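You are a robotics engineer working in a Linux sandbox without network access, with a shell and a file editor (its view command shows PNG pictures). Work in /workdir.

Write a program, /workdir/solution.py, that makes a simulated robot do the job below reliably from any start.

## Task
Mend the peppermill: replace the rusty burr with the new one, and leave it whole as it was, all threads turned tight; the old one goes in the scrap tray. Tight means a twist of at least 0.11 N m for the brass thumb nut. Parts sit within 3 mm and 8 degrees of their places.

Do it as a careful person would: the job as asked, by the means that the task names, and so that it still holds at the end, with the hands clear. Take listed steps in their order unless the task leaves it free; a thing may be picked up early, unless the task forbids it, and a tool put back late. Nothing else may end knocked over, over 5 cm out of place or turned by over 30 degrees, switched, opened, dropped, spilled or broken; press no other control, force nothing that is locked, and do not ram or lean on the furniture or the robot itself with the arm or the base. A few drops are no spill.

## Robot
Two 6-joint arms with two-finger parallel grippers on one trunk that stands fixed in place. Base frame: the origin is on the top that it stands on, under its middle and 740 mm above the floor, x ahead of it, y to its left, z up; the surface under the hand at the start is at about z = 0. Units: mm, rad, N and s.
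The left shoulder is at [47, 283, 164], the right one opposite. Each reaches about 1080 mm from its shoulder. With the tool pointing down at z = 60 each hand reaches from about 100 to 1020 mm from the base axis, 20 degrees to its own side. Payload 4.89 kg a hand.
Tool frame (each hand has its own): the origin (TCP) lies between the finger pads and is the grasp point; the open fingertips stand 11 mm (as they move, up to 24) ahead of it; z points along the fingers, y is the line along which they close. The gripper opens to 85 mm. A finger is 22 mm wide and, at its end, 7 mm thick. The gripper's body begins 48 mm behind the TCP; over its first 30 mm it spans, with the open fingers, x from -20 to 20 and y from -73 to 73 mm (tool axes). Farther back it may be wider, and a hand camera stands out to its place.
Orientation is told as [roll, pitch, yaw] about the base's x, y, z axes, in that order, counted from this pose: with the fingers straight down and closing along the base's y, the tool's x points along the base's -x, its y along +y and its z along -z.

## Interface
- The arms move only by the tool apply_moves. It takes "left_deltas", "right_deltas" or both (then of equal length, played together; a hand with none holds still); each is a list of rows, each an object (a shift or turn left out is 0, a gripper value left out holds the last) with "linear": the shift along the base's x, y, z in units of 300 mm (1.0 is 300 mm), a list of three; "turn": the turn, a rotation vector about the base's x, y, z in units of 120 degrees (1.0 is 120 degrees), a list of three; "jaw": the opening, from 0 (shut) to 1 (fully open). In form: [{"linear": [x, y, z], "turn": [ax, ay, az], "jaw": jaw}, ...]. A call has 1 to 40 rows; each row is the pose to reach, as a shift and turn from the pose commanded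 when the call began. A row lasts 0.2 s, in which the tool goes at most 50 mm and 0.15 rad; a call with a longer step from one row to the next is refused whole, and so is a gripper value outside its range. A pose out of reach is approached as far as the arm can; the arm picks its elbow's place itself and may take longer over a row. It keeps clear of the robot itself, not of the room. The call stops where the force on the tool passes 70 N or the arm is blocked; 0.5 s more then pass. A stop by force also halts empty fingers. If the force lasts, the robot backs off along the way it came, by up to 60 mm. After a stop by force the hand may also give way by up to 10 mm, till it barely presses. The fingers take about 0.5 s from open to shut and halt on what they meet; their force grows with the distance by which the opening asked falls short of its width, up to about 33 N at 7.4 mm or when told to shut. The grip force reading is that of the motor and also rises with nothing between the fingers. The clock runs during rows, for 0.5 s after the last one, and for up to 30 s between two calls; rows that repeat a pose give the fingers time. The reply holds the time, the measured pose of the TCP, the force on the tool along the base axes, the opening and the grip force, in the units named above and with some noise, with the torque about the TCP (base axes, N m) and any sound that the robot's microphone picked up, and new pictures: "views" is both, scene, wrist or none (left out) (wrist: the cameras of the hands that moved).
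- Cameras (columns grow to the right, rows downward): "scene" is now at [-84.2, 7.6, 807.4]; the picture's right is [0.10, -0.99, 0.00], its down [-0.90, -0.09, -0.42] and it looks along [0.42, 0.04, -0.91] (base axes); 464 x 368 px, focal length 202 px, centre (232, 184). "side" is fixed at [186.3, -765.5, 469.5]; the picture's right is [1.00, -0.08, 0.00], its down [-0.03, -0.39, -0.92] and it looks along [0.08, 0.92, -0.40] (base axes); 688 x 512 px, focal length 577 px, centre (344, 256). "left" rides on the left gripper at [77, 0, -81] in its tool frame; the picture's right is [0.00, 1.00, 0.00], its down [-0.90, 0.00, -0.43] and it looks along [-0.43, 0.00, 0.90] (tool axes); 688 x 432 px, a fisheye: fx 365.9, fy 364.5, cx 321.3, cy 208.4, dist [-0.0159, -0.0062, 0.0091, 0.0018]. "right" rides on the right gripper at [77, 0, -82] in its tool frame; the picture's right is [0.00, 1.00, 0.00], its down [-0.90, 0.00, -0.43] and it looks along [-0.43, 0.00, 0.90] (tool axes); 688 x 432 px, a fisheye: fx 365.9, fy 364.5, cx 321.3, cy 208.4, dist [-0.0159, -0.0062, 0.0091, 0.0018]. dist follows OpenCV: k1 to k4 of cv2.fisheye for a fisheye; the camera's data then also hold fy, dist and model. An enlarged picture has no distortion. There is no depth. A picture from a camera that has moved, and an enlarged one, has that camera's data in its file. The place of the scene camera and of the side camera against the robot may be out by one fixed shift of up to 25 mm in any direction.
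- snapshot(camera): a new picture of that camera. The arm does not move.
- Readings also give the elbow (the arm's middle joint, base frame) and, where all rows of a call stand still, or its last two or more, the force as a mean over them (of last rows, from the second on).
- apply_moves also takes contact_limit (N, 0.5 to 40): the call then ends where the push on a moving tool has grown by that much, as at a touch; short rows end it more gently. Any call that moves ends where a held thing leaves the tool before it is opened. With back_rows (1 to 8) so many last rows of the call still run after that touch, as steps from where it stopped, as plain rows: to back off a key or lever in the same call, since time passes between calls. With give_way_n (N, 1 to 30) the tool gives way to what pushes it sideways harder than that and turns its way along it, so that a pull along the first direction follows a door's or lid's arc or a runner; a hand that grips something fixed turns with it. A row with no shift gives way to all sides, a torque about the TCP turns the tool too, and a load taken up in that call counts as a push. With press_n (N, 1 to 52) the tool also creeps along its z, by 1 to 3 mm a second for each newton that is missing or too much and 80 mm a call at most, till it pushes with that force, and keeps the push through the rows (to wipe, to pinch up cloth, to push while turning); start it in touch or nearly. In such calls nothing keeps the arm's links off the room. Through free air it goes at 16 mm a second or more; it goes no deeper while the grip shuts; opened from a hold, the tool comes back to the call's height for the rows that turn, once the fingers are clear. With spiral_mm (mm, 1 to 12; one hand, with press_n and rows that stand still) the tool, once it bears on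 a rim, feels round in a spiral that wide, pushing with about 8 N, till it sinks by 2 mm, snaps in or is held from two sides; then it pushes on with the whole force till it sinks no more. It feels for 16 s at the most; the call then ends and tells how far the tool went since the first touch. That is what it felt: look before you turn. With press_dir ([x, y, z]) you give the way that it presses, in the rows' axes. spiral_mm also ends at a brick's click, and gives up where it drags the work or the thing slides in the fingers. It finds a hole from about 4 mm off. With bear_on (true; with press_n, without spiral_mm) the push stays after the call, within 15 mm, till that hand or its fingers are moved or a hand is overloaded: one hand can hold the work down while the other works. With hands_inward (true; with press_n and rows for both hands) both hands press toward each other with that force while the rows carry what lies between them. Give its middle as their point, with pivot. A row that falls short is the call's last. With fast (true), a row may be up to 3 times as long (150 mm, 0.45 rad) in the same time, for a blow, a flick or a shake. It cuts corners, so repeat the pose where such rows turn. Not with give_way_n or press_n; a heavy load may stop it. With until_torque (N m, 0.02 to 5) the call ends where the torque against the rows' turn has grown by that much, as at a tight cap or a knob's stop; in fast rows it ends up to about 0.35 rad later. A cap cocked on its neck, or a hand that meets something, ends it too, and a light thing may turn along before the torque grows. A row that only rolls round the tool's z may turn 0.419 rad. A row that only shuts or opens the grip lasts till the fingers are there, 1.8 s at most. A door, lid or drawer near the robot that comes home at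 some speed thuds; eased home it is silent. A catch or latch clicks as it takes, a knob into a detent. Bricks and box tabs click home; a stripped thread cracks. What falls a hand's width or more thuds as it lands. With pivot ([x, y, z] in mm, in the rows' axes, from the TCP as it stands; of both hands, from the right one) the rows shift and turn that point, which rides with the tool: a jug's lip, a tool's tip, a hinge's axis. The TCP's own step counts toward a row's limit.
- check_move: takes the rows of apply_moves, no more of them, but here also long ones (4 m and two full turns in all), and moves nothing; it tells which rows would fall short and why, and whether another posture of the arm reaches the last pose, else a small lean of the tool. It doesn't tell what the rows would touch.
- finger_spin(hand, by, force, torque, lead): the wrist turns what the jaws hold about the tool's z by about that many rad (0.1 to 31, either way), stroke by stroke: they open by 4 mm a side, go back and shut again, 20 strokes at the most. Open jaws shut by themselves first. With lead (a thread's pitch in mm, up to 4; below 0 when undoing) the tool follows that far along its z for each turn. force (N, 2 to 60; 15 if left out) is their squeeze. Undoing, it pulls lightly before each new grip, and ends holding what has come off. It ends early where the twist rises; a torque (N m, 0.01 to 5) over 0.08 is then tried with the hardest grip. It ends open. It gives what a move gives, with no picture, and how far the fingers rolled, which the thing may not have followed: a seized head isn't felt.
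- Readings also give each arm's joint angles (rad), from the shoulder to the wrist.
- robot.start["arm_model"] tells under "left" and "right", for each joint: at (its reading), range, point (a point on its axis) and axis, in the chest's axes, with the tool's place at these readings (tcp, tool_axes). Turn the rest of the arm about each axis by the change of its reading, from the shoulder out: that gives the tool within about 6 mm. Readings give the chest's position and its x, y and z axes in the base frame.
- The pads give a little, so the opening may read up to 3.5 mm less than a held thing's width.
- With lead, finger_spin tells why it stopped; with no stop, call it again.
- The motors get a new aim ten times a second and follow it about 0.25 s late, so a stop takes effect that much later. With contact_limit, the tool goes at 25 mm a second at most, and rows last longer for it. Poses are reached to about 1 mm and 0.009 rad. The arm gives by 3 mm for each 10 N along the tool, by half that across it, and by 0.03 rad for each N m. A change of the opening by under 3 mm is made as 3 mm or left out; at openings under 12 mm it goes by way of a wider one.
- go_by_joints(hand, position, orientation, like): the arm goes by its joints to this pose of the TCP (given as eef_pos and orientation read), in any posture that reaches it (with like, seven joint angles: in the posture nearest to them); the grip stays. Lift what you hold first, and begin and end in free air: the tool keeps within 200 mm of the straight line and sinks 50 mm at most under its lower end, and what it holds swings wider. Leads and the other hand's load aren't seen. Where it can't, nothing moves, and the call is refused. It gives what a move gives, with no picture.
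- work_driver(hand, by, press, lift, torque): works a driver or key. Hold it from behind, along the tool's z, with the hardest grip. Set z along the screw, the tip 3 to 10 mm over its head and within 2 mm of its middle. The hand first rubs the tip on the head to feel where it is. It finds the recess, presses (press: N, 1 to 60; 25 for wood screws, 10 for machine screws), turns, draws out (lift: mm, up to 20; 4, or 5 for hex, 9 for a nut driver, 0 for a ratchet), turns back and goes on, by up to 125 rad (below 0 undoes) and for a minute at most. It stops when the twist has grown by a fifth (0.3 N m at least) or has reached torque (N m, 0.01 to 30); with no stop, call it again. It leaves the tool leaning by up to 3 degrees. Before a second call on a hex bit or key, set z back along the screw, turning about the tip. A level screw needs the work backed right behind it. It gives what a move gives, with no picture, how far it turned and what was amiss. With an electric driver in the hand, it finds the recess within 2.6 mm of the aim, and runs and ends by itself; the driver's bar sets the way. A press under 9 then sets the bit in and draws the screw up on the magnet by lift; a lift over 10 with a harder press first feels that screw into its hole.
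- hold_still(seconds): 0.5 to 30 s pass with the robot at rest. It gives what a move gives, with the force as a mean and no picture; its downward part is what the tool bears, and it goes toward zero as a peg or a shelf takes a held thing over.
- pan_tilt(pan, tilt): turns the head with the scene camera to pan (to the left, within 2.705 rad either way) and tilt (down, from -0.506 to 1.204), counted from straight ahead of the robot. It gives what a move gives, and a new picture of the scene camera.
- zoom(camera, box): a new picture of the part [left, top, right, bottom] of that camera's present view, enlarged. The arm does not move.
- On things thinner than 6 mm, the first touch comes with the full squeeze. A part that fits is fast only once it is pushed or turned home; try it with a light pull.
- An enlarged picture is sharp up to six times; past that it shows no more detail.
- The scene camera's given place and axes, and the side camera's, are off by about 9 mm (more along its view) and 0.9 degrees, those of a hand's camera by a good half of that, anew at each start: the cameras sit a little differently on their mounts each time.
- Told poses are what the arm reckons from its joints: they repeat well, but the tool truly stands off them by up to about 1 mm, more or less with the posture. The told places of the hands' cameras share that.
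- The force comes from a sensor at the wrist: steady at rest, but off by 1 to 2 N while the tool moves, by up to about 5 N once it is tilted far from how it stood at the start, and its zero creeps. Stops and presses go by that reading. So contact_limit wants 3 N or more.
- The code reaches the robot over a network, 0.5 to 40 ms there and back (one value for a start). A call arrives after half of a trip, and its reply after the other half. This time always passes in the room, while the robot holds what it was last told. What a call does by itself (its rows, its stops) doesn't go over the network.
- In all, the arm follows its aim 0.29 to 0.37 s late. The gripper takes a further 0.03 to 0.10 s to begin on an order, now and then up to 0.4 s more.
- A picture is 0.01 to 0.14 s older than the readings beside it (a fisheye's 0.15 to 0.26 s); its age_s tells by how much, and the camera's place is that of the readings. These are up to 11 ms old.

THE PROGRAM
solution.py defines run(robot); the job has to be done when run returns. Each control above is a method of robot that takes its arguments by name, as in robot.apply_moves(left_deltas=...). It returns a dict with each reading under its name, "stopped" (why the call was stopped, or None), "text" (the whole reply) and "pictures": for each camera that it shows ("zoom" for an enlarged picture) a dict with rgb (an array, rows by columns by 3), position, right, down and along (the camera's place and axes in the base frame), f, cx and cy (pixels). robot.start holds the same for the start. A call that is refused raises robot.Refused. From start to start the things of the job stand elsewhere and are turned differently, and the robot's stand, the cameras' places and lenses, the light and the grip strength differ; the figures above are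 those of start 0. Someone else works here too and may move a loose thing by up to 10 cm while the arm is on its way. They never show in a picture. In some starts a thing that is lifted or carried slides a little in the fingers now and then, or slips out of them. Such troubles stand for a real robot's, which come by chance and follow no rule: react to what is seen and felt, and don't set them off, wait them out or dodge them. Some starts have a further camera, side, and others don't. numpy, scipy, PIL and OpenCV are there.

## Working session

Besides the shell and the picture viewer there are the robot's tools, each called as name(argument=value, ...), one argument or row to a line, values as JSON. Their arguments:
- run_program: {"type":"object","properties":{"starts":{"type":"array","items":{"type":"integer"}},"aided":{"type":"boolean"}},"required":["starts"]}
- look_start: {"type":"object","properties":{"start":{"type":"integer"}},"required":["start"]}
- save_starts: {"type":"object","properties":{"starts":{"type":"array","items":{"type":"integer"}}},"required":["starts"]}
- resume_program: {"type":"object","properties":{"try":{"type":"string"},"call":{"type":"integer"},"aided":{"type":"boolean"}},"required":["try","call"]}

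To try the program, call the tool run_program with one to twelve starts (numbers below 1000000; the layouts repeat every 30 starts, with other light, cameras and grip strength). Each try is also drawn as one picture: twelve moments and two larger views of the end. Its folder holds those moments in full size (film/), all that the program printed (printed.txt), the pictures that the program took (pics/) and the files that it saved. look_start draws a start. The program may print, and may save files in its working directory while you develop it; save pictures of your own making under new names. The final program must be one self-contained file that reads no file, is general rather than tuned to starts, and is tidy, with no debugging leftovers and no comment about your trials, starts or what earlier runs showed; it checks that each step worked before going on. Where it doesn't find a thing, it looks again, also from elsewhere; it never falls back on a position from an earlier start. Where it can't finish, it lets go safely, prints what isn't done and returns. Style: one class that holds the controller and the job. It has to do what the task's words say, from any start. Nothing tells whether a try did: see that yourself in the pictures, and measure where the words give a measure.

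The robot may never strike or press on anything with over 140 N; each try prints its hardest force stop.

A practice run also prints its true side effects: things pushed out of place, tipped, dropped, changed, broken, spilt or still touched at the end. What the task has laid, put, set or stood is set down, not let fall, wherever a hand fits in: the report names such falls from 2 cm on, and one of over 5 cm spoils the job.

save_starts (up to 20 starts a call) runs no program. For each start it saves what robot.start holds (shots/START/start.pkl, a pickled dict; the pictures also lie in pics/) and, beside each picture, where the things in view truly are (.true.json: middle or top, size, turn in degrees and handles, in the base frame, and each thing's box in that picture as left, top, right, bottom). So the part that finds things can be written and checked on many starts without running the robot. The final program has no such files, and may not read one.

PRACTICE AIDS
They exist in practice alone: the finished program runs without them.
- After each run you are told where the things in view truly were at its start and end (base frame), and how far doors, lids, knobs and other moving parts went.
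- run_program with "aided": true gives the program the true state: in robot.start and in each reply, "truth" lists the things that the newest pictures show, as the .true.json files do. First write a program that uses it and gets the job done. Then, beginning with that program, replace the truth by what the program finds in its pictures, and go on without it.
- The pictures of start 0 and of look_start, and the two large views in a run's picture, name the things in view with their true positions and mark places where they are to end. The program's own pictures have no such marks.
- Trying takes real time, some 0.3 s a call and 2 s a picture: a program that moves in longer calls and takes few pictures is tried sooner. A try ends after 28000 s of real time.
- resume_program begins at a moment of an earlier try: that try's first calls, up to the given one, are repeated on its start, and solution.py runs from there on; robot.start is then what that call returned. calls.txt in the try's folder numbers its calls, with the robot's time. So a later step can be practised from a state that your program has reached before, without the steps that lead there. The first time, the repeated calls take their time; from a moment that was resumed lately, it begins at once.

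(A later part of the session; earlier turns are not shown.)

```bash
cd /workdir && sed -n 330,720p main.py
```

```text
                descent = frame(z=np.arange(0, 200, 15)) @ hand
                if self.is_clear(descent, gap, margin, ignore) and self.can_reach(hand):
                    return hand
        return None

    # Pictures

    @staticmethod
    def view(picture):
        camera = np.eye(4)
        camera[:3] = np.transpose([picture[key] for key in ("right", "down", "along", "position")])
        image = cv2.GaussianBlur(np.log(np.asarray(picture["rgb"], np.float32) + 14), (0, 0), 1)
        return {"camera": camera, "image": image, "size": np.array(image.shape[1::-1]), "directions": {},
                "focal": np.array([picture["f"], picture.get("fy", picture["f"])]),
                "centre": np.array([picture["cx"], picture["cy"]]),
                "fisheye": picture["dist"] if picture.get("model") == "fisheye" else None}

    def note(self, picture):
        return dict(self.view(picture), hand=self.hand, gap=self.gap)

    def snapshot(self):
        self.rest()
        return self.note(self.robot.snapshot(camera="right")["pictures"]["right"])

    def zoom(self, name, pose, margin):
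        """An enlarged picture of a thing at this pose and of so many mm around it."""
        self.rest()
        points = place(pose, OUTLINE[name][::3, :3])
        points = (points[:, None] + grid([-margin, margin], [-margin, margin], [0])).reshape(-1, 3)
        pixels = self.project(dict(self.lens, camera=self.hand @ self.camera_on_hand), points)
        low, high, size = pixels.min(0), pixels.max(0), self.lens["size"]
        half = int(np.clip((high - low).max() / 2, 60, size.min() / 2))
        u, v = np.clip((low + high) / 2, half, size - half).astype(int).tolist()
        reply = self.robot.zoom(camera="right", box=[u - half, v - half, u + half, v + half])
        return self.note(reply["pictures"]["zoom"])

    def project(self, picture, points, mount=None):
        camera = picture["camera"] @ (self.mount if mount is None else mount)
        local = (points - camera[:3, 3]) @ camera[:3, :3]
        if picture["fisheye"] is None:
            factor = 1 / np.maximum(local[..., 2], 1)
        else:
            radius = np.hypot(local[..., 0], local[..., 1]) + 1e-9
            angle = np.arctan2(radius, local[..., 2])
            factor = angle * np.polyval([*picture["fisheye"][::-1], 1], angle ** 2) / radius
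        return picture["centre"] + picture["focal"] * local[..., :2] * factor[..., None]

    def edges_in(self, picture, poses, outline, mount=None):
        """The pixels of outline points, and the outline's normals there."""
        pixels = self.project(picture, place(poses, outline[:, :3]), mount)
        along = self.project(picture, place(poses, outline[:, :3] + 0.1 * outline[:, 3:6]), mount) - pixels
        return pixels, along[..., ::-1] * [1, -1] / (norm(along, axis=-1, keepdims=True) + 1e-9)

    @staticmethod
    def in_frame(picture, pixels):
        return ((pixels > 3) & (pixels < picture["size"] - 4)).all(-1)

    @staticmethod
    def pixels_per_mm(picture, pose):
        return picture["focal"][0] / norm((picture["camera"] - pose)[:3, 3])

    def resting(self):
        return {name: pose for name, pose in self.things.items() if name != self.held and name not in self.lost}

    def visible(self, picture, name, poses):
        """The points of a thing's outline that nothing hides, with the things at these poses."""
        pose, outline = poses[name], OUTLINE[name]
        eye = (picture["camera"] @ self.mount)[:3, 3]
        sight = place(inv(pose), eye) - outline[:, :3]
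        outward = sight[:, 0] * outline[:, 4] - sight[:, 1] * outline[:, 3]
        points = place(pose, outline[:, :3])
        keep = (outward * np.sign(sight[:, 2]) * outline[:, 6] >= 0) & self.in_frame(picture, self.project(picture, points))
        toward = (eye - points[keep]) / norm(eye - points[keep], axis=1, keepdims=True)
        rays = points[keep, None] + toward[:, None] * np.arange(1, 170, 1.5)[:, None]
        scene = {**self.resting(), **({self.held: picture["hand"] @ self.grip} if self.held else {}), **poses}
        blockers = [(scene[other], SOLIDS[other]) for other in scene
                    if other in FACE or other == MILL if norm((scene[other] - pose)[:2, 3]) < 150]
        hidden = np.zeros(len(rays), bool)
        for where, solids in blockers + [(picture["hand"], fingers(picture["gap"]))]:
            hidden |= within(place(inv(where), rays), solids, -0.7).any(1)
        return outline[keep][~hidden]

    def colour_matches(self, name, picture, points):
        """Which of the points show the colour of this thing."""
        pixels = self.project(picture, points)
        red, green, blue = np.moveaxis(sample(picture["image"], pixels) - self.table_colour, -1, 0)
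        (red0, red1), (blue0, blue1) = COLOUR[name]
        return ((red0 < red - green) & (red - green < red1) & (blue0 < blue - green) & (blue - green < blue1)
                & self.in_frame(picture, pixels))

    def agreement(self, picture, outline, poses, blur):
        """For each pose, how well the picture's edges, blurred by so many mm, run along the outline."""
        blur = round(max(blur * self.pixels_per_mm(picture, poses[len(poses) // 2]), 1))
        if blur not in picture["directions"]:
            dx, dy = (cv2.Sobel(picture["image"], cv2.CV_32F, *order) / 8 for order in ((1, 0), (0, 1)))
            xx, yy, xy = (dx * dx).sum(2), (dy * dy).sum(2), (dx * dy).sum(2)
            doubled = np.dstack([xx - yy, 2 * xy]) / (xx + yy + 0.04 ** 2)[..., None]
            picture["directions"][blur] = cv2.GaussianBlur(doubled, (0, 0), blur)
        scores = []
        for first in range(0, len(poses), 2000):
            pixels, normals = self.edges_in(picture, poses[first:first + 2000], outline)
            field, nx, ny = sample(picture["directions"][blur], pixels), normals[..., 0], normals[..., 1]
            along = field[..., 0] * (nx * nx - ny * ny) + field[..., 1] * 2 * nx * ny
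            scores.append((along * self.in_frame(picture, pixels)).sum(1) / max(len(outline), 1))
        return np.concatenate(scores)

    def sweep(self, picture, poses, about, shifts, blur):
        """Tries the things, as one body, at all these shifts in the frame about; returns the best motion."""
        pieces = []
        for name, pose in poses.items():
            outline, local = self.visible(picture, name, poses), inv(about) @ pose
            pieces.append(np.c_[place(local, outline[:, :3]), outline[:, 3:6] @ local[:3, :3].T])
        outline = np.vstack(pieces)
        trials = about @ frame(*shifts.T)
        scores = self.agreement(picture, outline[::len(outline) // 130 + 1], trials, blur)
        return trials[scores.argmax()] @ inv(about)

    @staticmethod
    def nearest_edges(picture, pixels, normals, reach):
        """How far along each normal the best edge within reach lies, in pixels, and a weight for it."""
        steps = np.arange(-np.ceil(reach) - 1.5, np.ceil(reach) + 2)
        probes = pixels[:, None] + steps[:, None] * normals[:, None]
        beside = normals[:, None, ::-1] * [-1.5, 1.5]
        profile = sum(sample(picture["image"], probes + side * beside) for side in (-1, 0, 1)) / 3
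        slope, offsets = norm(np.diff(profile, axis=1), axis=2), steps[1:-2] + 0.5
        before, here, after = slope[:, :-2], slope[:, 1:-1], slope[:, 2:]
        peaks = np.where((here >= before) & (here >= after), here, 0)
        best = np.arange(len(pixels)), np.argmax(np.sqrt(peaks) * np.exp(-(offsets / reach) ** 2), axis=1)
        bend = np.minimum(before[best] - 2 * here[best] + after[best], -1e-6)
        fraction = np.clip((before[best] - after[best]) / bend / 2, -0.5, 0.5)
        return offsets[best[1]] + fraction, np.minimum(peaks[best] / 0.06, 1) ** 2

    def adjust(self, pictures, scene, spread, values, reaches=(1.2, 0.8, 0.5, 0.4)):
        """Draws outlines onto the pictures' edges.

        scene(values) gives the camera's mount and the things' poses; spread tells how far from zero
        each value is likely to be. Returns the values and, for the worst picture, the share of
        outline points that lie on an edge.
        """
        for reach in reaches:
            mount, poses = scene(values)
            nudged = [scene(values + 1e-3 * nudge) for nudge in np.diag(spread)]
            slopes, errors, weights, sources = [], [], [], []
            for index, picture in enumerate(pictures):
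                for name, pose in poses.items():
                    outline, scale = self.visible(picture, name, poses), self.pixels_per_mm(picture, pose)
                    pixels, normals = self.edges_in(picture, pose, outline, mount)
                    offsets, weight = self.nearest_edges(picture, pixels, normals, max(reach * scale, 2.5))
                    moved = [self.project(picture, place(other[name], outline[:, :3]), other_mount)
                             for other_mount, other in nudged]
                    slopes.append(((np.array(moved) - pixels) * normals).sum(2).T / (1e-3 * scale))
                    errors.append(offsets / scale)
                    weights.append(weight)
                    sources.append(np.full(len(outline), index))
            slopes, errors, weights, sources = map(np.concatenate, (slopes, errors, weights, sources))
            change = np.zeros(len(values))
            for _ in range(4):
                trust = 3 * weights / (1 + ((errors - slopes @ change) / (reach / 2)) ** 2) ** 2
                change = np.linalg.solve(slopes.T @ (slopes * trust[:, None]) + np.eye(len(values)),
                                         slopes.T @ (trust * errors) - values / spread)
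            values = values + change * spread
        on_edge = weights * (abs(errors - slopes @ change) < 0.3)
        return values, min(on_edge[sources == index].sum() / max((sources == index).sum(), 40)
                           for index in range(len(pictures)))

    def refine(self, picture, name, pose, about, spread, start=None):
        """The pose of one thing, moved in the frame about, and how well it fits."""
        def scene(values):
            return self.mount, {name: about @ frame(*values) @ inv(about) @ pose}

        values = np.zeros(6)
        if start is not None:
            local = inv(about) @ start @ about
            values = np.r_[local[:3, 3], Rotation.from_matrix(local[:3, :3]).as_euler("ZYX")]
        values, quality = self.adjust([picture], scene, np.array(spread, float), values)
        return scene(values)[1][name], quality

    # Finding things

    def on_shaft(self, name):
        foot = (inv(self.things[MILL]) @ self.things[name])[:3, 3]
        return name in self.resting() and norm(foot[:2]) < 7 and foot[2] > 55

    def whole_mill(self):
        return {name: pose for name, pose in self.resting().items()
                if name == MILL or name in SEAT and self.on_shaft(name)}

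    def shift_mill(self, motion):
        self.things.update({name: motion @ pose for name, pose in self.whole_mill().items()})

    def take_overview(self, x):
        pictures = []
        for y in (-250, 0, 230):
            self.travel(frame(x, y, SURVEY))
            pictures.append(self.snapshot())
        ground = grid(np.arange(100, 450, 10), np.arange(-400, 400, 10), [0])
        self.table_colour = np.median(sample(pictures[1]["image"], self.project(pictures[1], ground)), axis=0)
        return pictures

    def find_tray(self, name, pictures):
        """A patch of the tray's colour and size, seen from as nearly above as may be."""
        xs, ys = np.arange(0, 640, 2), np.arange(-620, 620, 2)
        best = 30
        for picture in pictures:
            mask = self.colour_matches(name, picture, grid(xs, ys, [TRAY_RIM[name] * 0.8]))
            mask = cv2.morphologyEx(mask.reshape(len(xs), -1).astype(np.uint8), cv2.MORPH_OPEN, np.ones((3, 3)))
            for contour in cv2.findContours(mask, cv2.RETR_EXTERNAL, cv2.CHAIN_APPROX_SIMPLE)[0]:
                corners = cv2.boxPoints(cv2.minAreaRect(contour))[:, ::-1] * 2 + [xs[0], ys[0]]
                short, long = sorted(np.diff(corners[:3], axis=0), key=norm)
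                middle = corners.mean(0)
                error = abs(norm(short) - 109) + abs(norm(long) - 129) + norm(middle - picture["camera"][:2, 3]) / 40
                if error < best:
                    best, self.things[name] = error, frame(*middle, 0, np.arctan2(short[1], short[0]))
        return best < 30

    def find_leaflet(self, pictures):
        trials = frame(*grid(np.arange(280, 620, 8), span(300, 8), [0], span(0.3, 0.05)).T)
        for blur in (6, 2):
            scores = sum(self.agreement(picture, OUTLINE[LEAFLET][::2], trials, blur) for picture in pictures)
            self.things[LEAFLET] = trials[scores.argmax()]
            trials = self.things[LEAFLET] @ frame(*grid(span(16, 2), span(16, 2), [0], span(0.06, 0.01)).T)

    def find_mill(self, pictures):
        """Looks closely where two views agree on brass at the mill's height, till the mill is seen there."""
        xs, ys = np.arange(100, 600, 4), np.arange(-400, 400, 4)
        cells = grid(xs, ys, [110])
        brass = [cv2.GaussianBlur(self.colour_matches(HOPPER, picture, cells).reshape(len(xs), -1).astype(np.float32),
                                  (0, 0), 5).ravel() for picture in pictures]
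        evidence = np.sort(brass, axis=0)[-2] * ~within(place(inv(self.things[LEAFLET]), cells * [1, 1, 0]),
                                                        SOLIDS[LEAFLET], 40)
        stack = {name: frame(z=pose[2, 3]) for name, pose in self.whole_mill().items()}
        self.things = {name: pose for name, pose in self.things.items() if name not in stack}
        for _ in range(3):
            spot = frame(*cells[evidence.argmax(), :2])
            evidence[norm(cells[:, :2] - spot[:2, 3], axis=1) < 50] = 0
            self.travel(frame(*spot[:2, 3], 290, neutral_yaw(spot)))
            picture = self.zoom(MILL, spot, 45)
            poses = {name: spot @ seat for name, seat in stack.items()}
            for shifts, blur in ((grid(span(27, 3), span(27, 3), [0], np.arange(0, 6.28, 0.12)), 2.5),
                                 (grid(span(4, 1), span(4, 1), span(16, 4), span(0.08, 0.04)), 1)):
                motion = self.sweep(picture, poses, poses[MILL], shifts, blur)
                poses = {name: motion @ pose for name, pose in poses.items()}
            if self.refine(picture, MILL, poses[MILL], poses[MILL], (2, 2, 5, 0.05, 0.01, 0.01))[1] > 0.35:
                spot = at_height(poses[MILL], 0)
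                break
        else:
            spot = None
        self.things.update({name: (frame() if spot is None else spot) @ seat for name, seat in stack.items()})
        return spot is not None

    def survey(self):
        """Finds the mill, the trays and the leaflet, from further places if need be."""
        pictures = []
        for x in (230, 360, 170):
            latest = self.take_overview(x)
            pictures += latest
            self.find_leaflet(latest)
            self.find_tray(SPARES, pictures)
            if self.find_tray(SCRAP, pictures) and self.find_mill(latest):
                self.overview = pictures
                return
        raise RuntimeError("the mill or the scrap tray was not found")

    def calibrate(self):
        """Learns how the camera sits on the hand from five views of the mill; tells if they agree."""
        mill, pictures, equations, offsets = self.things[MILL], [], [], []
        for side, z, turn in ((70, 280, 0), (-70, 280, 0), (0, 200, 0), (0, 200, 2), (0, 200, -2)):
            goal = frame(*mill[:2, 3], z, neutral_yaw(mill) + turn) @ frame(y=side)
            (self.travel if side else self.move)(goal)
            picture = self.zoom(MILL, raised(mill, 20), 15)
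            shifts = grid(span(21, 1.5), span(21, 1.5), span(16, 4))
            motion = self.sweep(picture, self.whole_mill(), mill, shifts, 1)
            pictures.append(picture)
            equations.append(np.c_[-(picture["camera"] @ self.mount)[:3, :3], np.eye(3)[:, :2]])
            offsets.append(motion[:3, 3])
        guess = np.linalg.lstsq(np.vstack(equations), np.concatenate(offsets), rcond=None)[0]
        old_mount, start = self.mount, self.whole_mill()

        def scene(values):
            motion = frame(*values[6:8]) @ mill @ frame(yaw=values[8]) @ inv(mill)
            poses = {name: motion @ pose for name, pose in start.items()}
            for name, (x, y, yaw) in ((HOPPER, values[9:12]), (CRANK, values[12:15])):
                poses[name] = poses[name] @ frame(x, y, 0, yaw)
            return old_mount @ frame(*values[:6]), poses

        spread = np.array([8, 8, 8, 0.01, 0.01, 0.01, 20, 20, 0.1, 0.3, 0.3, 0.02, 0.3, 0.3, 0.02])
        values = np.r_[guess[:3], 0, 0, 0, guess[3:], np.zeros(7)]
        for reaches in ((3, 2, 1.5), (1.2, 0.8, 0.5, 0.4)):
            self.mount = scene(values)[0]
            values, quality = self.adjust(pictures, scene, spread, values, reaches)
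        self.mount, poses = scene(values) if quality > 0.4 else (old_mount, start)
        self.things.update(poses)
        return quality > 0.4

    def see_mill(self):
        """Measures the mill from where the hand is, and returns the picture."""
        mill = self.things[MILL]
        picture = self.zoom(MILL, raised(mill, 20), 12)
        for reach, turn, step in ((4, 0.04, 1), (30, 0.4, 2)):
            shifts = grid(span(reach, step), span(reach, step), [0], span(turn, 0.02 * step))
            motion = self.sweep(picture, self.whole_mill(), mill, shifts, 0.7 * step)
            pose, quality = self.refine(picture, MILL, mill, mill, (reach, reach, 0.2, turn, 1e-5, 1e-5), motion)
            if quality > 0.45:
                self.shift_mill(pose @ inv(mill))
                return picture
        if not any(self.find_mill(self.take_overview(x)) for x in (230, 360)):
            raise RuntimeError("the mill was not found again")
        raise InterruptedError("the mill had moved")

    def is_part(self, name, picture, pose, quality):
        face = place(pose, FACE[name][:, :3])
        return quality > 0.42 and self.colour_matches(name, picture, face).mean() > 0.4

    def see_on_shaft(self, name, picture):
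        """Looks for a part at any height on the shaft."""
        mill = self.things[MILL]
        yaws = span(np.pi / 2 if name == HOPPER else 0.06, 0.06) if name in (CRANK, HOPPER) else [0]
        pitches = [-0.08, -0.04, 0] if name == CRANK else [0]
        seat = raised(mill, SEAT[name])
        for heights in (np.arange(0, 8), np.arange(8, STUD_TOP - SEAT[name] + 2)):
            motion = self.sweep(picture, {name: seat}, seat, grid([0], [0], heights, yaws, pitches), 0.6)
            pose = motion @ seat
            pose, quality = self.refine(picture, name, pose, pose, (0.4, 0.4, 1, 0.05, 0.04, 0.02))
            if self.is_part(name, picture, pose, quality):
                self.things[name] = pose
                self.lost.pop(name, None)
                return True
        return False

    def see_resting(self, name, pose, reach):
        """Looks for a part within so many mm of this pose; returns its pose, or None."""
        picture = self.zoom(name, pose, reach + 3)
        yaws = span(min(reach / 50, 0.25), 0.04) if name in (CRANK, HOPPER) else [0]
        shifts = grid(span(reach, 1), span(reach, 1), [0], yaws)
        pose = self.sweep(picture, {name: pose}, pose, shifts, 0.7) @ pose
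        pose, quality = self.refine(picture, name, pose, pose, (2, 2, 0.4, 0.05, 0.002, 0.002))
        return pose if self.is_part(name, picture, pose, quality) else None

    def measure_grip(self, slide=14):
        """Measures how the held part sits between the fingers."""
        name = self.held
        picture = self.zoom(name, self.hand @ self.grip, 4 + slide / 2)
        hand = picture["hand"]
        pose, pads = hand @ self.grip, hand @ frame(z=-12)
        yaws = span(0.12, 0.04) if name in (CRANK, HOPPER) else [0]
        searches = [(grid(span(1, 0.5), [0], span(1.5, 0.5)), 0.3, 0.55),
                    (grid(span(4, 1), [0], np.arange(-slide, 6), yaws, span(0.25, 0.05)), 0.7, 0.42)]
        for shifts, blur, needed in searches:
            motion = self.sweep(picture, {name: pose}, pads, shifts, blur)
            found, quality = self.refine(picture, name, pose, pads, (0.7, 0.3, 5, 0.05, 0.04, 0.005), motion)
            if quality > needed:
                self.grip = inv(hand) @ found
                return True
        return False

    def floor_at(self, points):
        """The height of what a part would stand on at these places."""
        z = np.zeros(len(points))
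        for name, floor in TRAY_FLOOR.items():
            if name in self.things:
                z[within(place(inv(self.things[name]), points), [box(-55, 55, -65, 65, -99, 999)], 0)] = floor
        z[within(place(inv(self.things[MILL]), points), [block(43, -99, 999)], 0)] = SEAT[HOPPER]
        return z

    def scan(self, name, middle):
        """Looks from above for a part anywhere around this place."""
        self.travel(frame(*middle, 290, neutral_yaw(frame(*middle))))
        picture = self.snapshot()
        cells = grid(span(170, 2.5), span(170, 2.5), [0]) + [*middle, 0]
        cells[:, 2] = self.floor_at(cells)
        busy = cv2.GaussianBlur(norm(cv2.morphologyEx(picture["image"], cv2.MORPH_GRADIENT, np.ones((3, 3))), axis=2), (0, 0), 5)
        cells = cells[sample(busy, self.project(picture, cells + [0, 0, HEIGHT[name] * 0.7])) > 0.12]
        for other, pose in self.resting().items():
            cells = cells[~within(place(inv(pose), cells + [0, 0, 4]), SOLIDS[other], 2)]
        yaws = {CRANK: np.arange(0, 6.28, 0.13), HOPPER: np.arange(0, 3.14, 0.26)}.get(name, [0])
        trials = (frame(*cells.T)[:, None] @ frame(yaw=yaws)).reshape(-1, 4, 4)
        if not len(trials):
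            return False
        outline = OUTLINE[name][OUTLINE[name][:, 6] != BOTTOM]
        scores = self.agreement(picture, outline[::len(outline) // 60], trials, 1.2)
        for _ in range(4):
            guess = trials[scores.argmax()]
            scores[norm((trials - guess)[:, :2, 3], axis=1) < 20] = -1
            pose = self.see_resting(name, guess, 8)
            if pose is not None:
                self.things[name] = pose
                del self.lost[name]
                return True
        return False

    def search(self, name):
```

```bash
cd /workdir && sed -n 720,1100p main.py
```

```text
    def search(self, name):
        """Finds a lost part: on the mill, around the place where it was last, or anywhere on the table."""
        last = self.lost[name][:2, 3]
        self.jaws(85)
        if norm(last - self.things[MILL][:2, 3]) < 60:
            self.travel(at_height(self.things[MILL], CARRY))
            if self.see_on_shaft(name, self.see_mill()):
                return
        places = sorted(grid([190, 390], [-330, -110, 110, 330]), key=lambda middle: norm(middle - last))
        for middle in [np.maximum(last, [170, -500])] + places:
            if self.scan(name, middle):
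                return
        raise RuntimeError(f"the {name} was not found")

    # Handling the parts

    @staticmethod
    def opening(name):
        return 85 if name == HOPPER else WIDTH[name] + 17

    @staticmethod
    def grasp_on(name, lean):
        """The hand's pose in the frame of an upright part."""
        pinch = TIPS_ABOVE_FOOT[name] + 5.5 * np.cos(lean) + 11 * abs(np.sin(lean))
        return frame(z=pinch, pitch=lean) @ frame(z=TIPS - 5.5)

    def plan_grasp(self, name):
        """The hand's pose in the part's frame: upright if the arm can, else leaning."""
        pose, on_shaft = self.things[name], self.on_shaft(name)
        if name in (CRANK, HOPPER):
            turns = [0, np.pi] + ([] if name == CRANK else [1.57, -1.57, 0.8, -0.8, 2.4, -2.4])
        else:
            turns = np.array([0, 1, -1, 2, -2, 3, -3, 4, -4, 5, -5, 6]) * np.pi / 6
            turns += (heading(self.things[MILL]) if on_shaft else neutral_yaw(pose) + 0.5) - heading(pose)
        level = frame(*pose[:3, 3], heading(pose))
        options = [level @ frame(yaw=turn) @ self.grasp_on(name, lean)
                   for lean in (0, 0.2, 0.35, 0.5, -0.2, -0.35) for turn in turns]
        hand = self.choose(options, self.opening(name), self.whole_mill() if on_shaft else [name])
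        if hand is None:
            raise RuntimeError(f"the hand cannot get at the {name}")
        return inv(level) @ hand

    def locate(self, name, reach):
        """Measures a part that should be close to its known place."""
        pose = self.things[name]
        if self.on_shaft(name):
            found = self.see_on_shaft(name, self.see_mill())
        else:
            self.things[name] = self.see_resting(name, pose, reach)
            found = self.things[name] is not None
        if not found:
            self.things[name] = self.lost[name] = pose
            raise InterruptedError(f"the {name} is not where it was")
        pose = self.things[name]
        return frame(*pose[:3, 3], heading(pose))

    def pick(self, name):
        grasp, on_shaft = self.plan_grasp(name), self.on_shaft(name)
        pose = self.things[name]
        hover = CARRY - 20 if on_shaft else pose[2, 3] + HEIGHT[name] + TIPS + 14
        self.jaws(self.opening(name))
        self.travel(at_height(frame(*pose[:3, 3], heading(pose)) @ grasp, hover))
        hand = self.locate(name, 12) @ grasp
        self.move(at_height(hand, hover))
        if self.feel(hand, step=5, force=5):
            self.move(at_height(self.aim, hover))
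            raise InterruptedError(f"the hand met something on its way to the {name}")
        self.settle(hand, 0.5)
        if not on_shaft:
            hand = self.locate(name, 3) @ grasp
            if norm((self.hand - hand)[:3, 3]) > 1:
                self.feel(hand)
        self.close_on(name, self.things[name])
        self.move(raised(self.aim, 75 if on_shaft else 40), step=12)

    def close_on(self, name, pose):
        self.jaws(0)
        if abs(self.gap - WIDTH[name]) > 3.5:
            self.jaws(self.opening(name))
            self.lost[name] = pose
            raise InterruptedError(f"the fingers missed the {name}")
        self.held, self.grip = name, inv(self.hand) @ pose
        self.grip[1, 3] -= (self.grip @ [0, 0, 8, 1])[1]

    def let_go(self):
        """Opens the fingers, which rest the part where it is."""
        name, self.held = self.held, None
        self.things[name] = self.hand @ self.grip
        self.jaws(self.opening(name))

    def holding_at(self, target):
        """The hand's pose that puts the held part at the target; a round part may be turned."""
        grip = self.grip
        if self.held not in (CRANK, HOPPER):
            grip = grip @ frame(yaw=-heading(grip))
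        return target @ inv(grip)

    def set_down(self, targets):
        """Stands the held part at the first of these poses that the hand can get to."""
        name = self.held
        for target in targets:
            if self.choose([self.holding_at(target)], self.opening(name), [SCRAP] * (name == OLD_BURR)) is not None:
                break
        else:
            raise RuntimeError(f"the hand cannot get to a place for the {name}")
        self.travel(raised(self.holding_at(target), 50))
        measured = self.measure_grip()
        hand = self.holding_at(target)
        if measured:
            self.move(raised(hand, 8))
        self.feel(raised(hand, -4), step=2, force=3)
        self.let_go()
        self.things[name] = frame(*self.things[name][:2, 3], target[2, 3], heading(self.things[name]))
        self.move(raised(self.aim, HEIGHT[name] + 12), step=15)
        self.locate(name, 6)

    def park(self, name):
        """Stands the held part on a free spot of the table, near the mill."""
        cells = grid(np.arange(110, 520, 10), np.arange(-420, 330, 10), [2])
        room = np.full(len(cells), 120.0)
        for other, pose in self.resting().items():
            extra = 25 if other == MILL else 0
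            for margin in range(150, -10, -5):
                near = within(place(inv(pose), cells), SOLIDS[other], margin)
                room[near] = np.minimum(room[near], margin - extra)
        for middle, radius in ROBOT_FEET:
            room = np.minimum(room, norm(cells[:, :2] - middle, axis=1) - radius + 80)
        bare = np.zeros(len(cells), bool)
        for picture in self.overview:
            pixels = self.project(picture, cells)
            shade = sample(picture["image"], pixels) - self.table_colour
            bare |= self.in_frame(picture, pixels) & (np.ptp(shade, axis=1) < 0.25) & (shade[:, 1] > -0.7)
        merit = 8 * np.minimum(room, 85) - norm(cells[:, :2] - self.things[MILL][:2, 3], axis=1) - 1000 * ~bare
        middle = -30 if name == CRANK else 0
        yaw = heading(self.things[MILL])
        self.set_down([frame(*cells[index, :2], 0, yaw + turn) @ frame(x=-middle)
                       for index in np.argsort(-merit)[:60:6] for turn in (0, -0.8, 0.8)])

    def scrap(self, name):
        """Stands the held part in the scrap tray."""
        for _ in range(3):
            before = self.things[SCRAP]
            self.travel(frame(max(before[0, 3] + 25, 230), before[1, 3] - 20, 280, neutral_yaw(before)))
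            if not self.find_tray(SCRAP, [self.snapshot()]) and not self.find_tray(SCRAP, self.take_overview(230)):
                raise RuntimeError("the scrap tray was not found again")
            if norm((self.things[SCRAP] - before)[:2, 3]) < 20:
                break
        x, y = self.things[SCRAP][:2, 3]
        self.set_down([frame(x + dx, y, TRAY_FLOOR[SCRAP], yaw) for dx in (0, 12, 24) for yaw in (1.8, 2.35, 1.05, 3, 0)])

    def foot_height(self):
        return (inv(self.things[MILL]) @ self.hand @ self.grip)[2, 3]

    def fit(self, name):
        """Lowers the held part over the shaft, and lets go only once it is down."""
        seat = NUT_LOOSE if name == NUT else SEAT[name]
        turns = {CRANK: [0], HOPPER: [0, np.pi]}.get(name, [0, -0.8, 0.8, -1.6, 1.6])
        for turn in turns:
            hand = self.holding_at(self.things[MILL] @ frame(z=seat, yaw=turn))
            if self.choose([hand], self.opening(name), self.whole_mill()) is not None:
                break
        else:
            self.park(name)
            raise InterruptedError(f"the {name} has to be gripped anew")

        def target(z):
            return self.holding_at(self.things[MILL] @ frame(z=z, yaw=turn))

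        self.travel(at_height(target(seat) @ frame(x=45, y=45 * (name == CRANK)), CARRY))
        self.see_mill()
        measured = self.measure_grip()
        if measured:
            self.move(at_height(target(seat), CARRY), target(STUD_TOP + 10), step=20)
        if not measured or not self.measure_grip():
            self.park(name)
            raise InterruptedError(f"the {name} sits askew in the fingers")
        self.move(target(STUD_TOP + 4))
        self.settle(target(STUD_TOP + 4))
        self.feel(target(seat - 1.5), step=3, force=3.5)
        for _ in range(3):
            if self.foot_height() < seat + 1.5:
                break
            self.command([{}] * 5, self.aim, press_n=6, spiral_mm=3, press_dir=[0, 0, -1])
            self.measure_grip(slide=4)
        self.measure_grip(slide=4)
        if self.foot_height() > seat + 2:
            self.move(raised(self.aim, STUD_TOP + 25 - self.foot_height()), step=10)
            raise InterruptedError(f"the {name} did not go down on the shaft")
        lowest = place(self.hand, fill(fingers(self.gap)))[:, 2].min()
        if lowest < RING_TOP + 0.7:
            self.move(raised(self.aim, RING_TOP + 1 - lowest))
        self.let_go()
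        self.move(at_height(self.aim, CARRY - 20), step=20)
        self.locate(name, 0)

    def is_parked(self, name):
        return self.things[name][2, 3] < 15

    def is_scrapped(self, name):
        middle = place(inv(self.things[SCRAP]) @ self.things[name], np.array([0, 0, HEIGHT[name] / 2]))
        return within(middle, [box(-45, 45, -55, 55, 0, 25)], 0).all()

    def is_fitted(self, name):
        seat = NUT_LOOSE if name == NUT else SEAT[name]
        return self.on_shaft(name) and (self.things[name] - self.things[MILL])[2, 3] < seat + 2

    def bring(self, name, deliver, has_arrived):
        """Takes a part from wherever it is to where it belongs."""
        for _ in range(10):
            try:
                if name in self.lost:
                    self.search(name)
                if self.held != name:
                    if has_arrived(name):
                        return
                    self.pick(name)
                deliver(name)
            except InterruptedError as setback:
                print(f"{setback}; trying again")
        raise RuntimeError(f"the {name} could not be brought to its place")

    # The thumb nut

    def grip_nut(self, foot, turn):
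        """Shuts the fingers on the nut, with the wrist turned so far from its middle."""
        mill = self.things[MILL]
        hand = frame(*mill[:2, 3], mill[2, 3] + foot + TIPS + 2.5, neutral_yaw(mill) + turn)
        self.jaws(WIDTH[NUT] + 12)
        if norm((self.aim - hand)[:3, 3]) > 5:
            self.move(at_height(hand, CARRY - 20))
            self.move(raised(hand, 25))
            if self.feel(hand, step=4):
                self.move(at_height(self.aim, CARRY - 20))
                raise InterruptedError("the hand met something on its way to the nut")
        else:
            back = neutral_yaw(mill) + wrap(heading(self.aim) - neutral_yaw(mill))
            self.twist(neutral_yaw(mill) + turn - back)
            self.move(hand)
        self.settle(hand, 0.6)
        self.rest()
        unloaded = self.state["right_mean force"][2], self.state["right_moment"][2]
        self.jaws(0)
        if abs(self.gap - WIDTH[NUT]) > 3:
            raise InterruptedError("the fingers missed the nut")
        return unloaded

    def measure_nut(self):
        """Looks at the nut from above; returns its foot's height on the shaft, or None if it is not there."""
        self.jaws(self.opening(NUT))
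        self.travel(at_height(self.things[MILL], CARRY - 20))
        if not self.see_on_shaft(NUT, self.see_mill()):
            self.lost[NUT] = self.things[NUT]
            return None
        return (self.things[NUT] - self.things[MILL])[2, 3]

    def nut_comes_off(self, unloaded):
        """Pulls lightly on the gripped nut."""
        start = self.aim
        for lift in (2, 4):
            self.follow(np.array([raised(start, lift)] * 4))
            if self.state["right_mean force"][2] - unloaded < -3:
                self.follow(np.array([start]))
                return False
        return True

    def unscrew(self):
        """Undoes the nut stroke by stroke, and ends holding it."""
        for _ in range(4):
            try:
                foot = self.measure_nut()
                if foot is None:
                    return
                for _ in range(10):
                    unloaded, _ = self.grip_nut(min(foot, NUT_LOOSE), -STROKE / 2)
                    self.twist(STROKE, PITCH)
                    foot += PITCH * STROKE / (2 * np.pi)
                    if foot > NUT_LOOSE - 0.8 and self.nut_comes_off(unloaded):
                        self.held, self.grip = NUT, frame(z=-TIPS - 2.5)
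                        self.move(raised(self.aim, 30), step=10)
                        return
            except InterruptedError as setback:
                print(f"{setback}; trying again")
                if NUT in self.lost:
                    return
        raise RuntimeError("the nut did not come off")

    def torque_up(self, foot):
        """Turns the nut on in small steps; returns the most twist felt."""
        _, unloaded = self.grip_nut(foot, 0.5)
        most = 0
        for _ in range(14):
            self.twist(-0.05, rate=0.025)
            most = max(most, self.state["right_moment"][2] - unloaded)
            if most >= TIGHT_AIM:
                break
        return most

    def run_down(self, foot):
        """Screws the nut down till it resists, slowly over the last turns."""
        for _ in range(10):
            self.grip_nut(max(foot, SEAT[NUT]), STROKE / 2)
            rate = 0.4 if foot > SEAT[NUT] + 2 else 0.08
            for _ in range(2):
                if self.twist(-STROKE / 2, -PITCH / 2, rate, until_torque=0.08):
                    return
            foot -= PITCH * STROKE / (2 * np.pi)

    def tighten(self):
        """Ends only when the nut is both seen to be down and felt to be tight."""
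        twist = 0
        for _ in range(6):
            try:
                self.bring(NUT, self.fit, self.is_fitted)
                foot = self.measure_nut()
                if foot is None:
                    continue
                if foot < SEAT[NUT] + 1 and twist >= TIGHT_ENOUGH:
                    return
                self.run_down(foot)
                twist = self.torque_up(SEAT[NUT])
            except InterruptedError as setback:
                print(f"{setback}; trying again")
        raise RuntimeError("the nut did not come tight")

    # The job

    def get_ready(self):
        """Lifts the left arm out of the way, finds the things and calibrates the camera."""
        shift = LEFT_REST - self.state["left_eef_pos"]
        shares = np.linspace(0, 1, int(norm(shift) / 40) + 2)[1:]
        self.state = self.robot.apply_moves(left_deltas=[{"linear": list(shift * share / 300)} for share in shares])
        self.move(at_height(self.aim, SURVEY))
        self.things = {MILL: frame(), **{name: frame(z=SEAT[name]) for name in (OLD_BURR, HOPPER, CRANK, NUT)}}
        for _ in range(3):
            self.survey()
            if self.calibrate():
                break
        else:
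            raise RuntimeError("the mill was not seen clearly")
        self.find_tray(SPARES, self.overview)
        self.things[NEW_BURR] = raised(self.things.get(SPARES, self.things[MILL]), TRAY_FLOOR[SPARES])
        if SPARES not in self.things:
            self.lost[NEW_BURR] = self.things[NEW_BURR]

    def withdraw(self):
        """Puts down what the hand still holds, and lifts the open hand clear."""
        if self.held:
            self.park(self.held)
        self.jaws(self.gap + 17)
        self.move(at_height(self.aim, max(self.aim[2, 3], 330)))

    def run(self):
        steps = [("find the things", self.get_ready),
                 ("undo the thumb nut", self.unscrew)]
        steps += [(f"take off the {name}", lambda name=name: self.bring(name, self.park, self.is_parked))
                  for name in (NUT, CRANK, HOPPER)]
        steps += [("scrap the rusty burr", lambda: self.bring(OLD_BURR, self.scrap, self.is_scrapped))]
        steps += [(f"fit the {name}", lambda name=name: self.bring(name, self.fit, self.is_fitted))
                  for name in (NEW_BURR, HOPPER, CRANK, NUT)]
        steps += [("tighten the thumb nut", self.tighten)]
        troubles = (RuntimeError, InterruptedError, self.robot.Refused)
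        for index, (_, step) in enumerate(steps):
            try:
                step()
            except troubles as reason:
                print(f"Stopped: {reason}. Not done: {', '.join(label for label, _ in steps[index:])}.")
                break
        else:
            print("The mill is mended.")
        try:
            self.withdraw()
        except troubles as reason:
            print(f"The hand is not clear: {reason}.")


def run(robot):
    MillMender(robot).run()
```

```bash
cd /workdir && cat ds.py && cat mont.py && ls runs | tail -40 && ls runs/015_start13 | head -30 && cat solution.py
```

```text
import pickle, glob, cv2, numpy as np
def load(run):
    d = 'runs/' + run if not run.startswith('runs') else run
    S = pickle.load(open(d + '/shots.pkl', 'rb'))
    fs = sorted([f for f in glob.glob(d + '/pics/*.png') if ('_right' in f or '_zoom' in f) and '/000_' not in f], key=lambda f: int(f.split('/')[-1].split('_')[0]))
    assert len(fs) >= len(S), (len(fs), len(S))
    for s, f in zip(S, fs): s['file'] = f
    return S
def pic(s):
    p = dict(s['cam']); p['rgb'] = cv2.imread(s['file'])[:, :, ::-1].copy()
    for k in ('position', 'right', 'down', 'along'): p[k] = np.array(p[k], float)
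    return p
OLD = ['014_start%d' % k for k in (5,6,7,8,9,10,11,12,19,20)]
RUNS = ['015_start%d' % k for k in (13,14,15,16,17,18,21,22,23,24)]
import sys, cv2, numpy as np, glob
# usage: mont.py out cols height files...   (each picture is centre-cropped to a square if SQ is set)
import os
out, cols, h = sys.argv[1], int(sys.argv[2]), int(sys.argv[3])
fs = sys.argv[4:]
ims = [cv2.imread(f) for f in fs]
if os.environ.get('SQ'):
    ims = [i[:, (i.shape[1]-i.shape[0])//2:(i.shape[1]+i.shape[0])//2] if i.shape[1] > i.shape[0] else i for i in ims]
ims = [cv2.resize(i, (int(i.shape[1]*h/i.shape[0]), h), interpolation=cv2.INTER_AREA if i.shape[0]>h else cv2.INTER_CUBIC) for i in ims]
for i, f in zip(ims, fs): cv2.putText(i, f.split('/')[-1][:-4], (4, 14), 0, 0.45, (0,255,255), 1)
w = max(i.shape[1] for i in ims)
ims = [np.pad(i, ((0,0),(0,w-i.shape[1]),(0,0))) for i in ims]
while len(ims) % cols: ims.append(np.zeros_like(ims[0]))
cv2.imwrite(out, np.vstack([np.hstack(ims[k:k+cols]) for k in range(0, len(ims), cols)]))
003_start0
004_start0
005_start0
006_start0
007_start0
008_start0
009_start0
010_start0
011_start0
012_start0
013_start1
013_start2
013_start3
013_start4
014_start10
014_start11
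014_start12
014_start19
014_start20
014_start5
014_start6
014_start7
014_start8
014_start9
015_start13
015_start14
015_start15
015_start16
015_start17
015_start18
015_start21
015_start22
015_start23
015_start24
016_start4
calls.txt
film
film.png
log.txt
pics
printed.txt
shots.pkl
solution.py
import numpy as np
def run(robot):
    def mz(n=5): 
        v = [robot.hold_still(seconds=0.5)['right_moment'][2] for _ in range(n)]
        return v
    print(robot.hold_still(seconds=1)['text'][:700])
    for k in range(22):
        v = mz()
        t = {x['name']: x for x in robot.zoom(camera='right', box=[200, 50, 450, 300])['truth']} if k % 2 == 0 else {}
        r = robot.apply_moves(right_deltas=[{'turn': [0, 0, -0.025 * s / 2.094]} for s in (1, 2)])
        print(k, v, r['right_orientation'][2], r['right_finger_gap'], [(t[n]['yaw'], t[n]['centre']) for n in ('peppermill body', 'brass thumb nut') if n in t], [l for l in r['text'].split('\n') if 'heard' in l])
    robot.apply_moves(right_deltas=[{'jaw': 0.5}]); print(mz(12))
```

View /workdir/start0/pics/000_side.png

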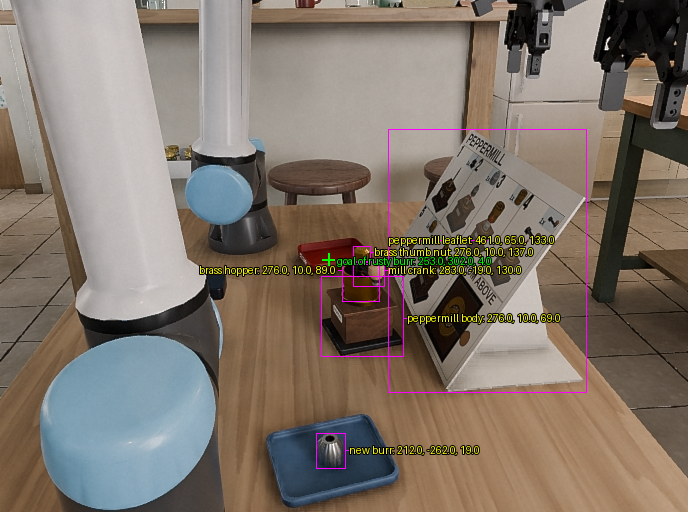

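```bash
cd /workdir && sed -n 1,80p aided3.py && head -20 runs/015_start13/calls.txt && ls runs/015_start13/pics | head -20 && du -sh runs && df -h . | tail -1
```

```text
import numpy as np, cv2, pickle
LOG = open('log.txt', 'w')
def print(*a): LOG.write(' '.join(str(x) for x in a) + '\n'); LOG.flush()
from scipy.spatial.transform import Rotation as Rot
DOWN = np.diag([-1.0, 1.0, -1.0]); Z = np.array([0, 0, 1.]); ARM = np.array([60., -420])
def rz(a): return Rot.from_euler('z', a).as_matrix()
def ry(a): return Rot.from_euler('y', a).as_matrix()
def tool_rot(yaw, lean=0.0): return rz(yaw) @ ry(lean) @ DOWN
def wrap(a): return (a + np.pi) % (2 * np.pi) - np.pi
def pan_for(p):
    d = np.asarray(p)[:2] - ARM
    return np.arctan2(d[1], d[0]) - np.arcsin(min(1, 127 / np.hypot(*d)))
def project(p, X):
    d = np.atleast_2d(X) - p['position']
    x, y, z = d @ p['right'], d @ p['down'], d @ p['along']
    if p.get('model') == 'fisheye':
        r = np.hypot(x, y) + 1e-9; th = np.arctan2(r, z); k = p['dist']
        td = th * (1 + k[0]*th**2 + k[1]*th**4 + k[2]*th**6 + k[3]*th**8)
        return np.c_[p['cx'] + p['f'] * td * x / r, p['cy'] + p['fy'] * td * y / r]
    return np.c_[p['cx'] + p['f'] * x / z, p['cy'] + p.get('fy', p['f']) * y / z]
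class Lost(Exception): pass
class Job:
    def __init__(self, robot):
        self.robot = robot; self.truth = {}; self.note(robot.start); self.shots = []; self.tag = ''
    def note(self, r):
        if 'right_eef_pos' in r: self.r = r
        for x in r.get('truth') or []:
            old = self.truth.get(x['name']); self.truth[x['name']] = x
        return r
    def T(self, tag, *names):
        for n in names:
            t = self.truth.get(n); print('   T', tag, n, t and (t['centre'], t['yaw'], t['tilt'], t['foot_top_z']))
    def c(self, n): return np.array([*self.truth[n].get('centre', self.truth[n].get('top'))[:2], 0.])
    @property
    def pos(self): return np.array(self.r['right_eef_pos'], float)
    @property
    def rot(self): return Rot.from_euler('xyz', self.r['right_orientation']).as_matrix() @ DOWN
    @property
    def yaw(self):
        q = self.r['right_joint angles']; y = self.r['right_orientation'][2]
        return q[0] - q[6] + wrap(y - (q[0] - q[6]))
    def brief(self, tag):
        r = self.r; hand = 'right'
        print(tag, 't', r['clock'], r[hand+'_eef_pos'], r[hand+'_orientation'], 'F', r.get('right_mean force', r[hand+'_wrist_force']), 'M', r[hand+'_moment'], 'gap', r[hand+'_finger_gap'], r[hand+'_grip_force'], (r['stopped'] or '')[:60])
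    def play(self, rows, **kw):
        r = self.note(self.robot.apply_moves(right_deltas=rows, **kw))
        extra = r['text'].split('head pan')[1].split('\n')[1:]
        extra = [e for e in extra if 'changed by as much' not in e]
        if extra: print('   !!', r['clock'], r['right_eef_pos'], r['right_finger_gap'], extra)
        return r
    def path(self, pos, R, step=40., turn=0.13):
        p0, R0, y0 = self.pos, self.rot, self.yaw
        pos = p0 if pos is None else np.array(pos, float)
        if R is None: R, y1 = R0, y0
        else:
            y1 = Rot.from_matrix(R @ DOWN).as_euler('xyz')[2]; pn = pan_for(pos); y1 = pn + wrap(y1 - pn)
        t0 = Rot.from_matrix(rz(-y0) @ R0 @ DOWN).as_rotvec(); t1 = Rot.from_matrix(rz(-y1) @ R @ DOWN).as_rotvec()
        n = int(max(1, np.ceil(np.linalg.norm(pos - p0) / step), np.ceil((abs(y1 - y0) + np.linalg.norm(t1 - t0)) / turn)))
        return [(p0 + (pos - p0) * s, rz(y0 + (y1 - y0) * s) @ Rot.from_rotvec(t0 + (t1 - t0) * s).as_matrix() @ DOWN) for s in np.arange(1, n + 1) / n]
    def rows(self, poses, p0, R0, jaw=None):
        out = []
        for p, R in poses:
            row = {'linear': list((p - p0) / 300), 'turn': list(Rot.from_matrix(R @ R0.T).as_rotvec() / np.radians(120))}
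            if jaw is not None: row['jaw'] = jaw / 85
            out.append(row)
        return out
    def move(self, pos=None, R=None, jaw=None, step=40., hold=0, **kw):
        poses = self.path(pos, R, step); poses += [poses[-1]] * hold
        p0, R0 = self.pos, self.rot
        while poses:
            part, poses = poses[:22], poses[22:]
            r = self.play(self.rows(part, p0, R0, jaw), **kw); p0, R0 = part[-1]
            if r['stopped']: break
        return r
    def settle(self, pos, R, tol=0.4):
        for k in range(3):
            if np.linalg.norm((self.pos - pos)[:2]) < tol: break
            self.play(self.rows([(pos + 3 * Z, R), (pos, R)], self.pos, self.rot))
    def ok(self, pts, R):
        poses = []
1 1.7 s apply_moves
2 2.6 s apply_moves
3 4.5 s apply_moves
4 5.7 s hold_still
5 5.7 s snapshot
6 7.8 s apply_moves
7 8.9 s hold_still
8 8.9 s snapshot
9 10.8 s apply_moves
10 11.9 s hold_still
11 11.9 s snapshot
12 14.0 s apply_moves
13 15.3 s apply_moves
14 16.4 s hold_still
15 16.4 s zoom
16 18.0 s apply_moves
17 18.0 s zoom
18 19.1 s hold_still
19 19.1 s zoom
20 20.2 s apply_moves
000_left.json
000_left.png
000_right.json
000_right.png
000_scene.json
000_scene.png
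000_side.json
000_side.png
006_right.json
006_right.png
009_right.json
009_right.png
013_right.json
013_right.png
018_zoom.json
018_zoom.png
020_zoom.json
020_zoom.png
022_zoom.json
022_zoom.png
872M	runs
/dev/vda        252G  2.4G   79G   3% /
```

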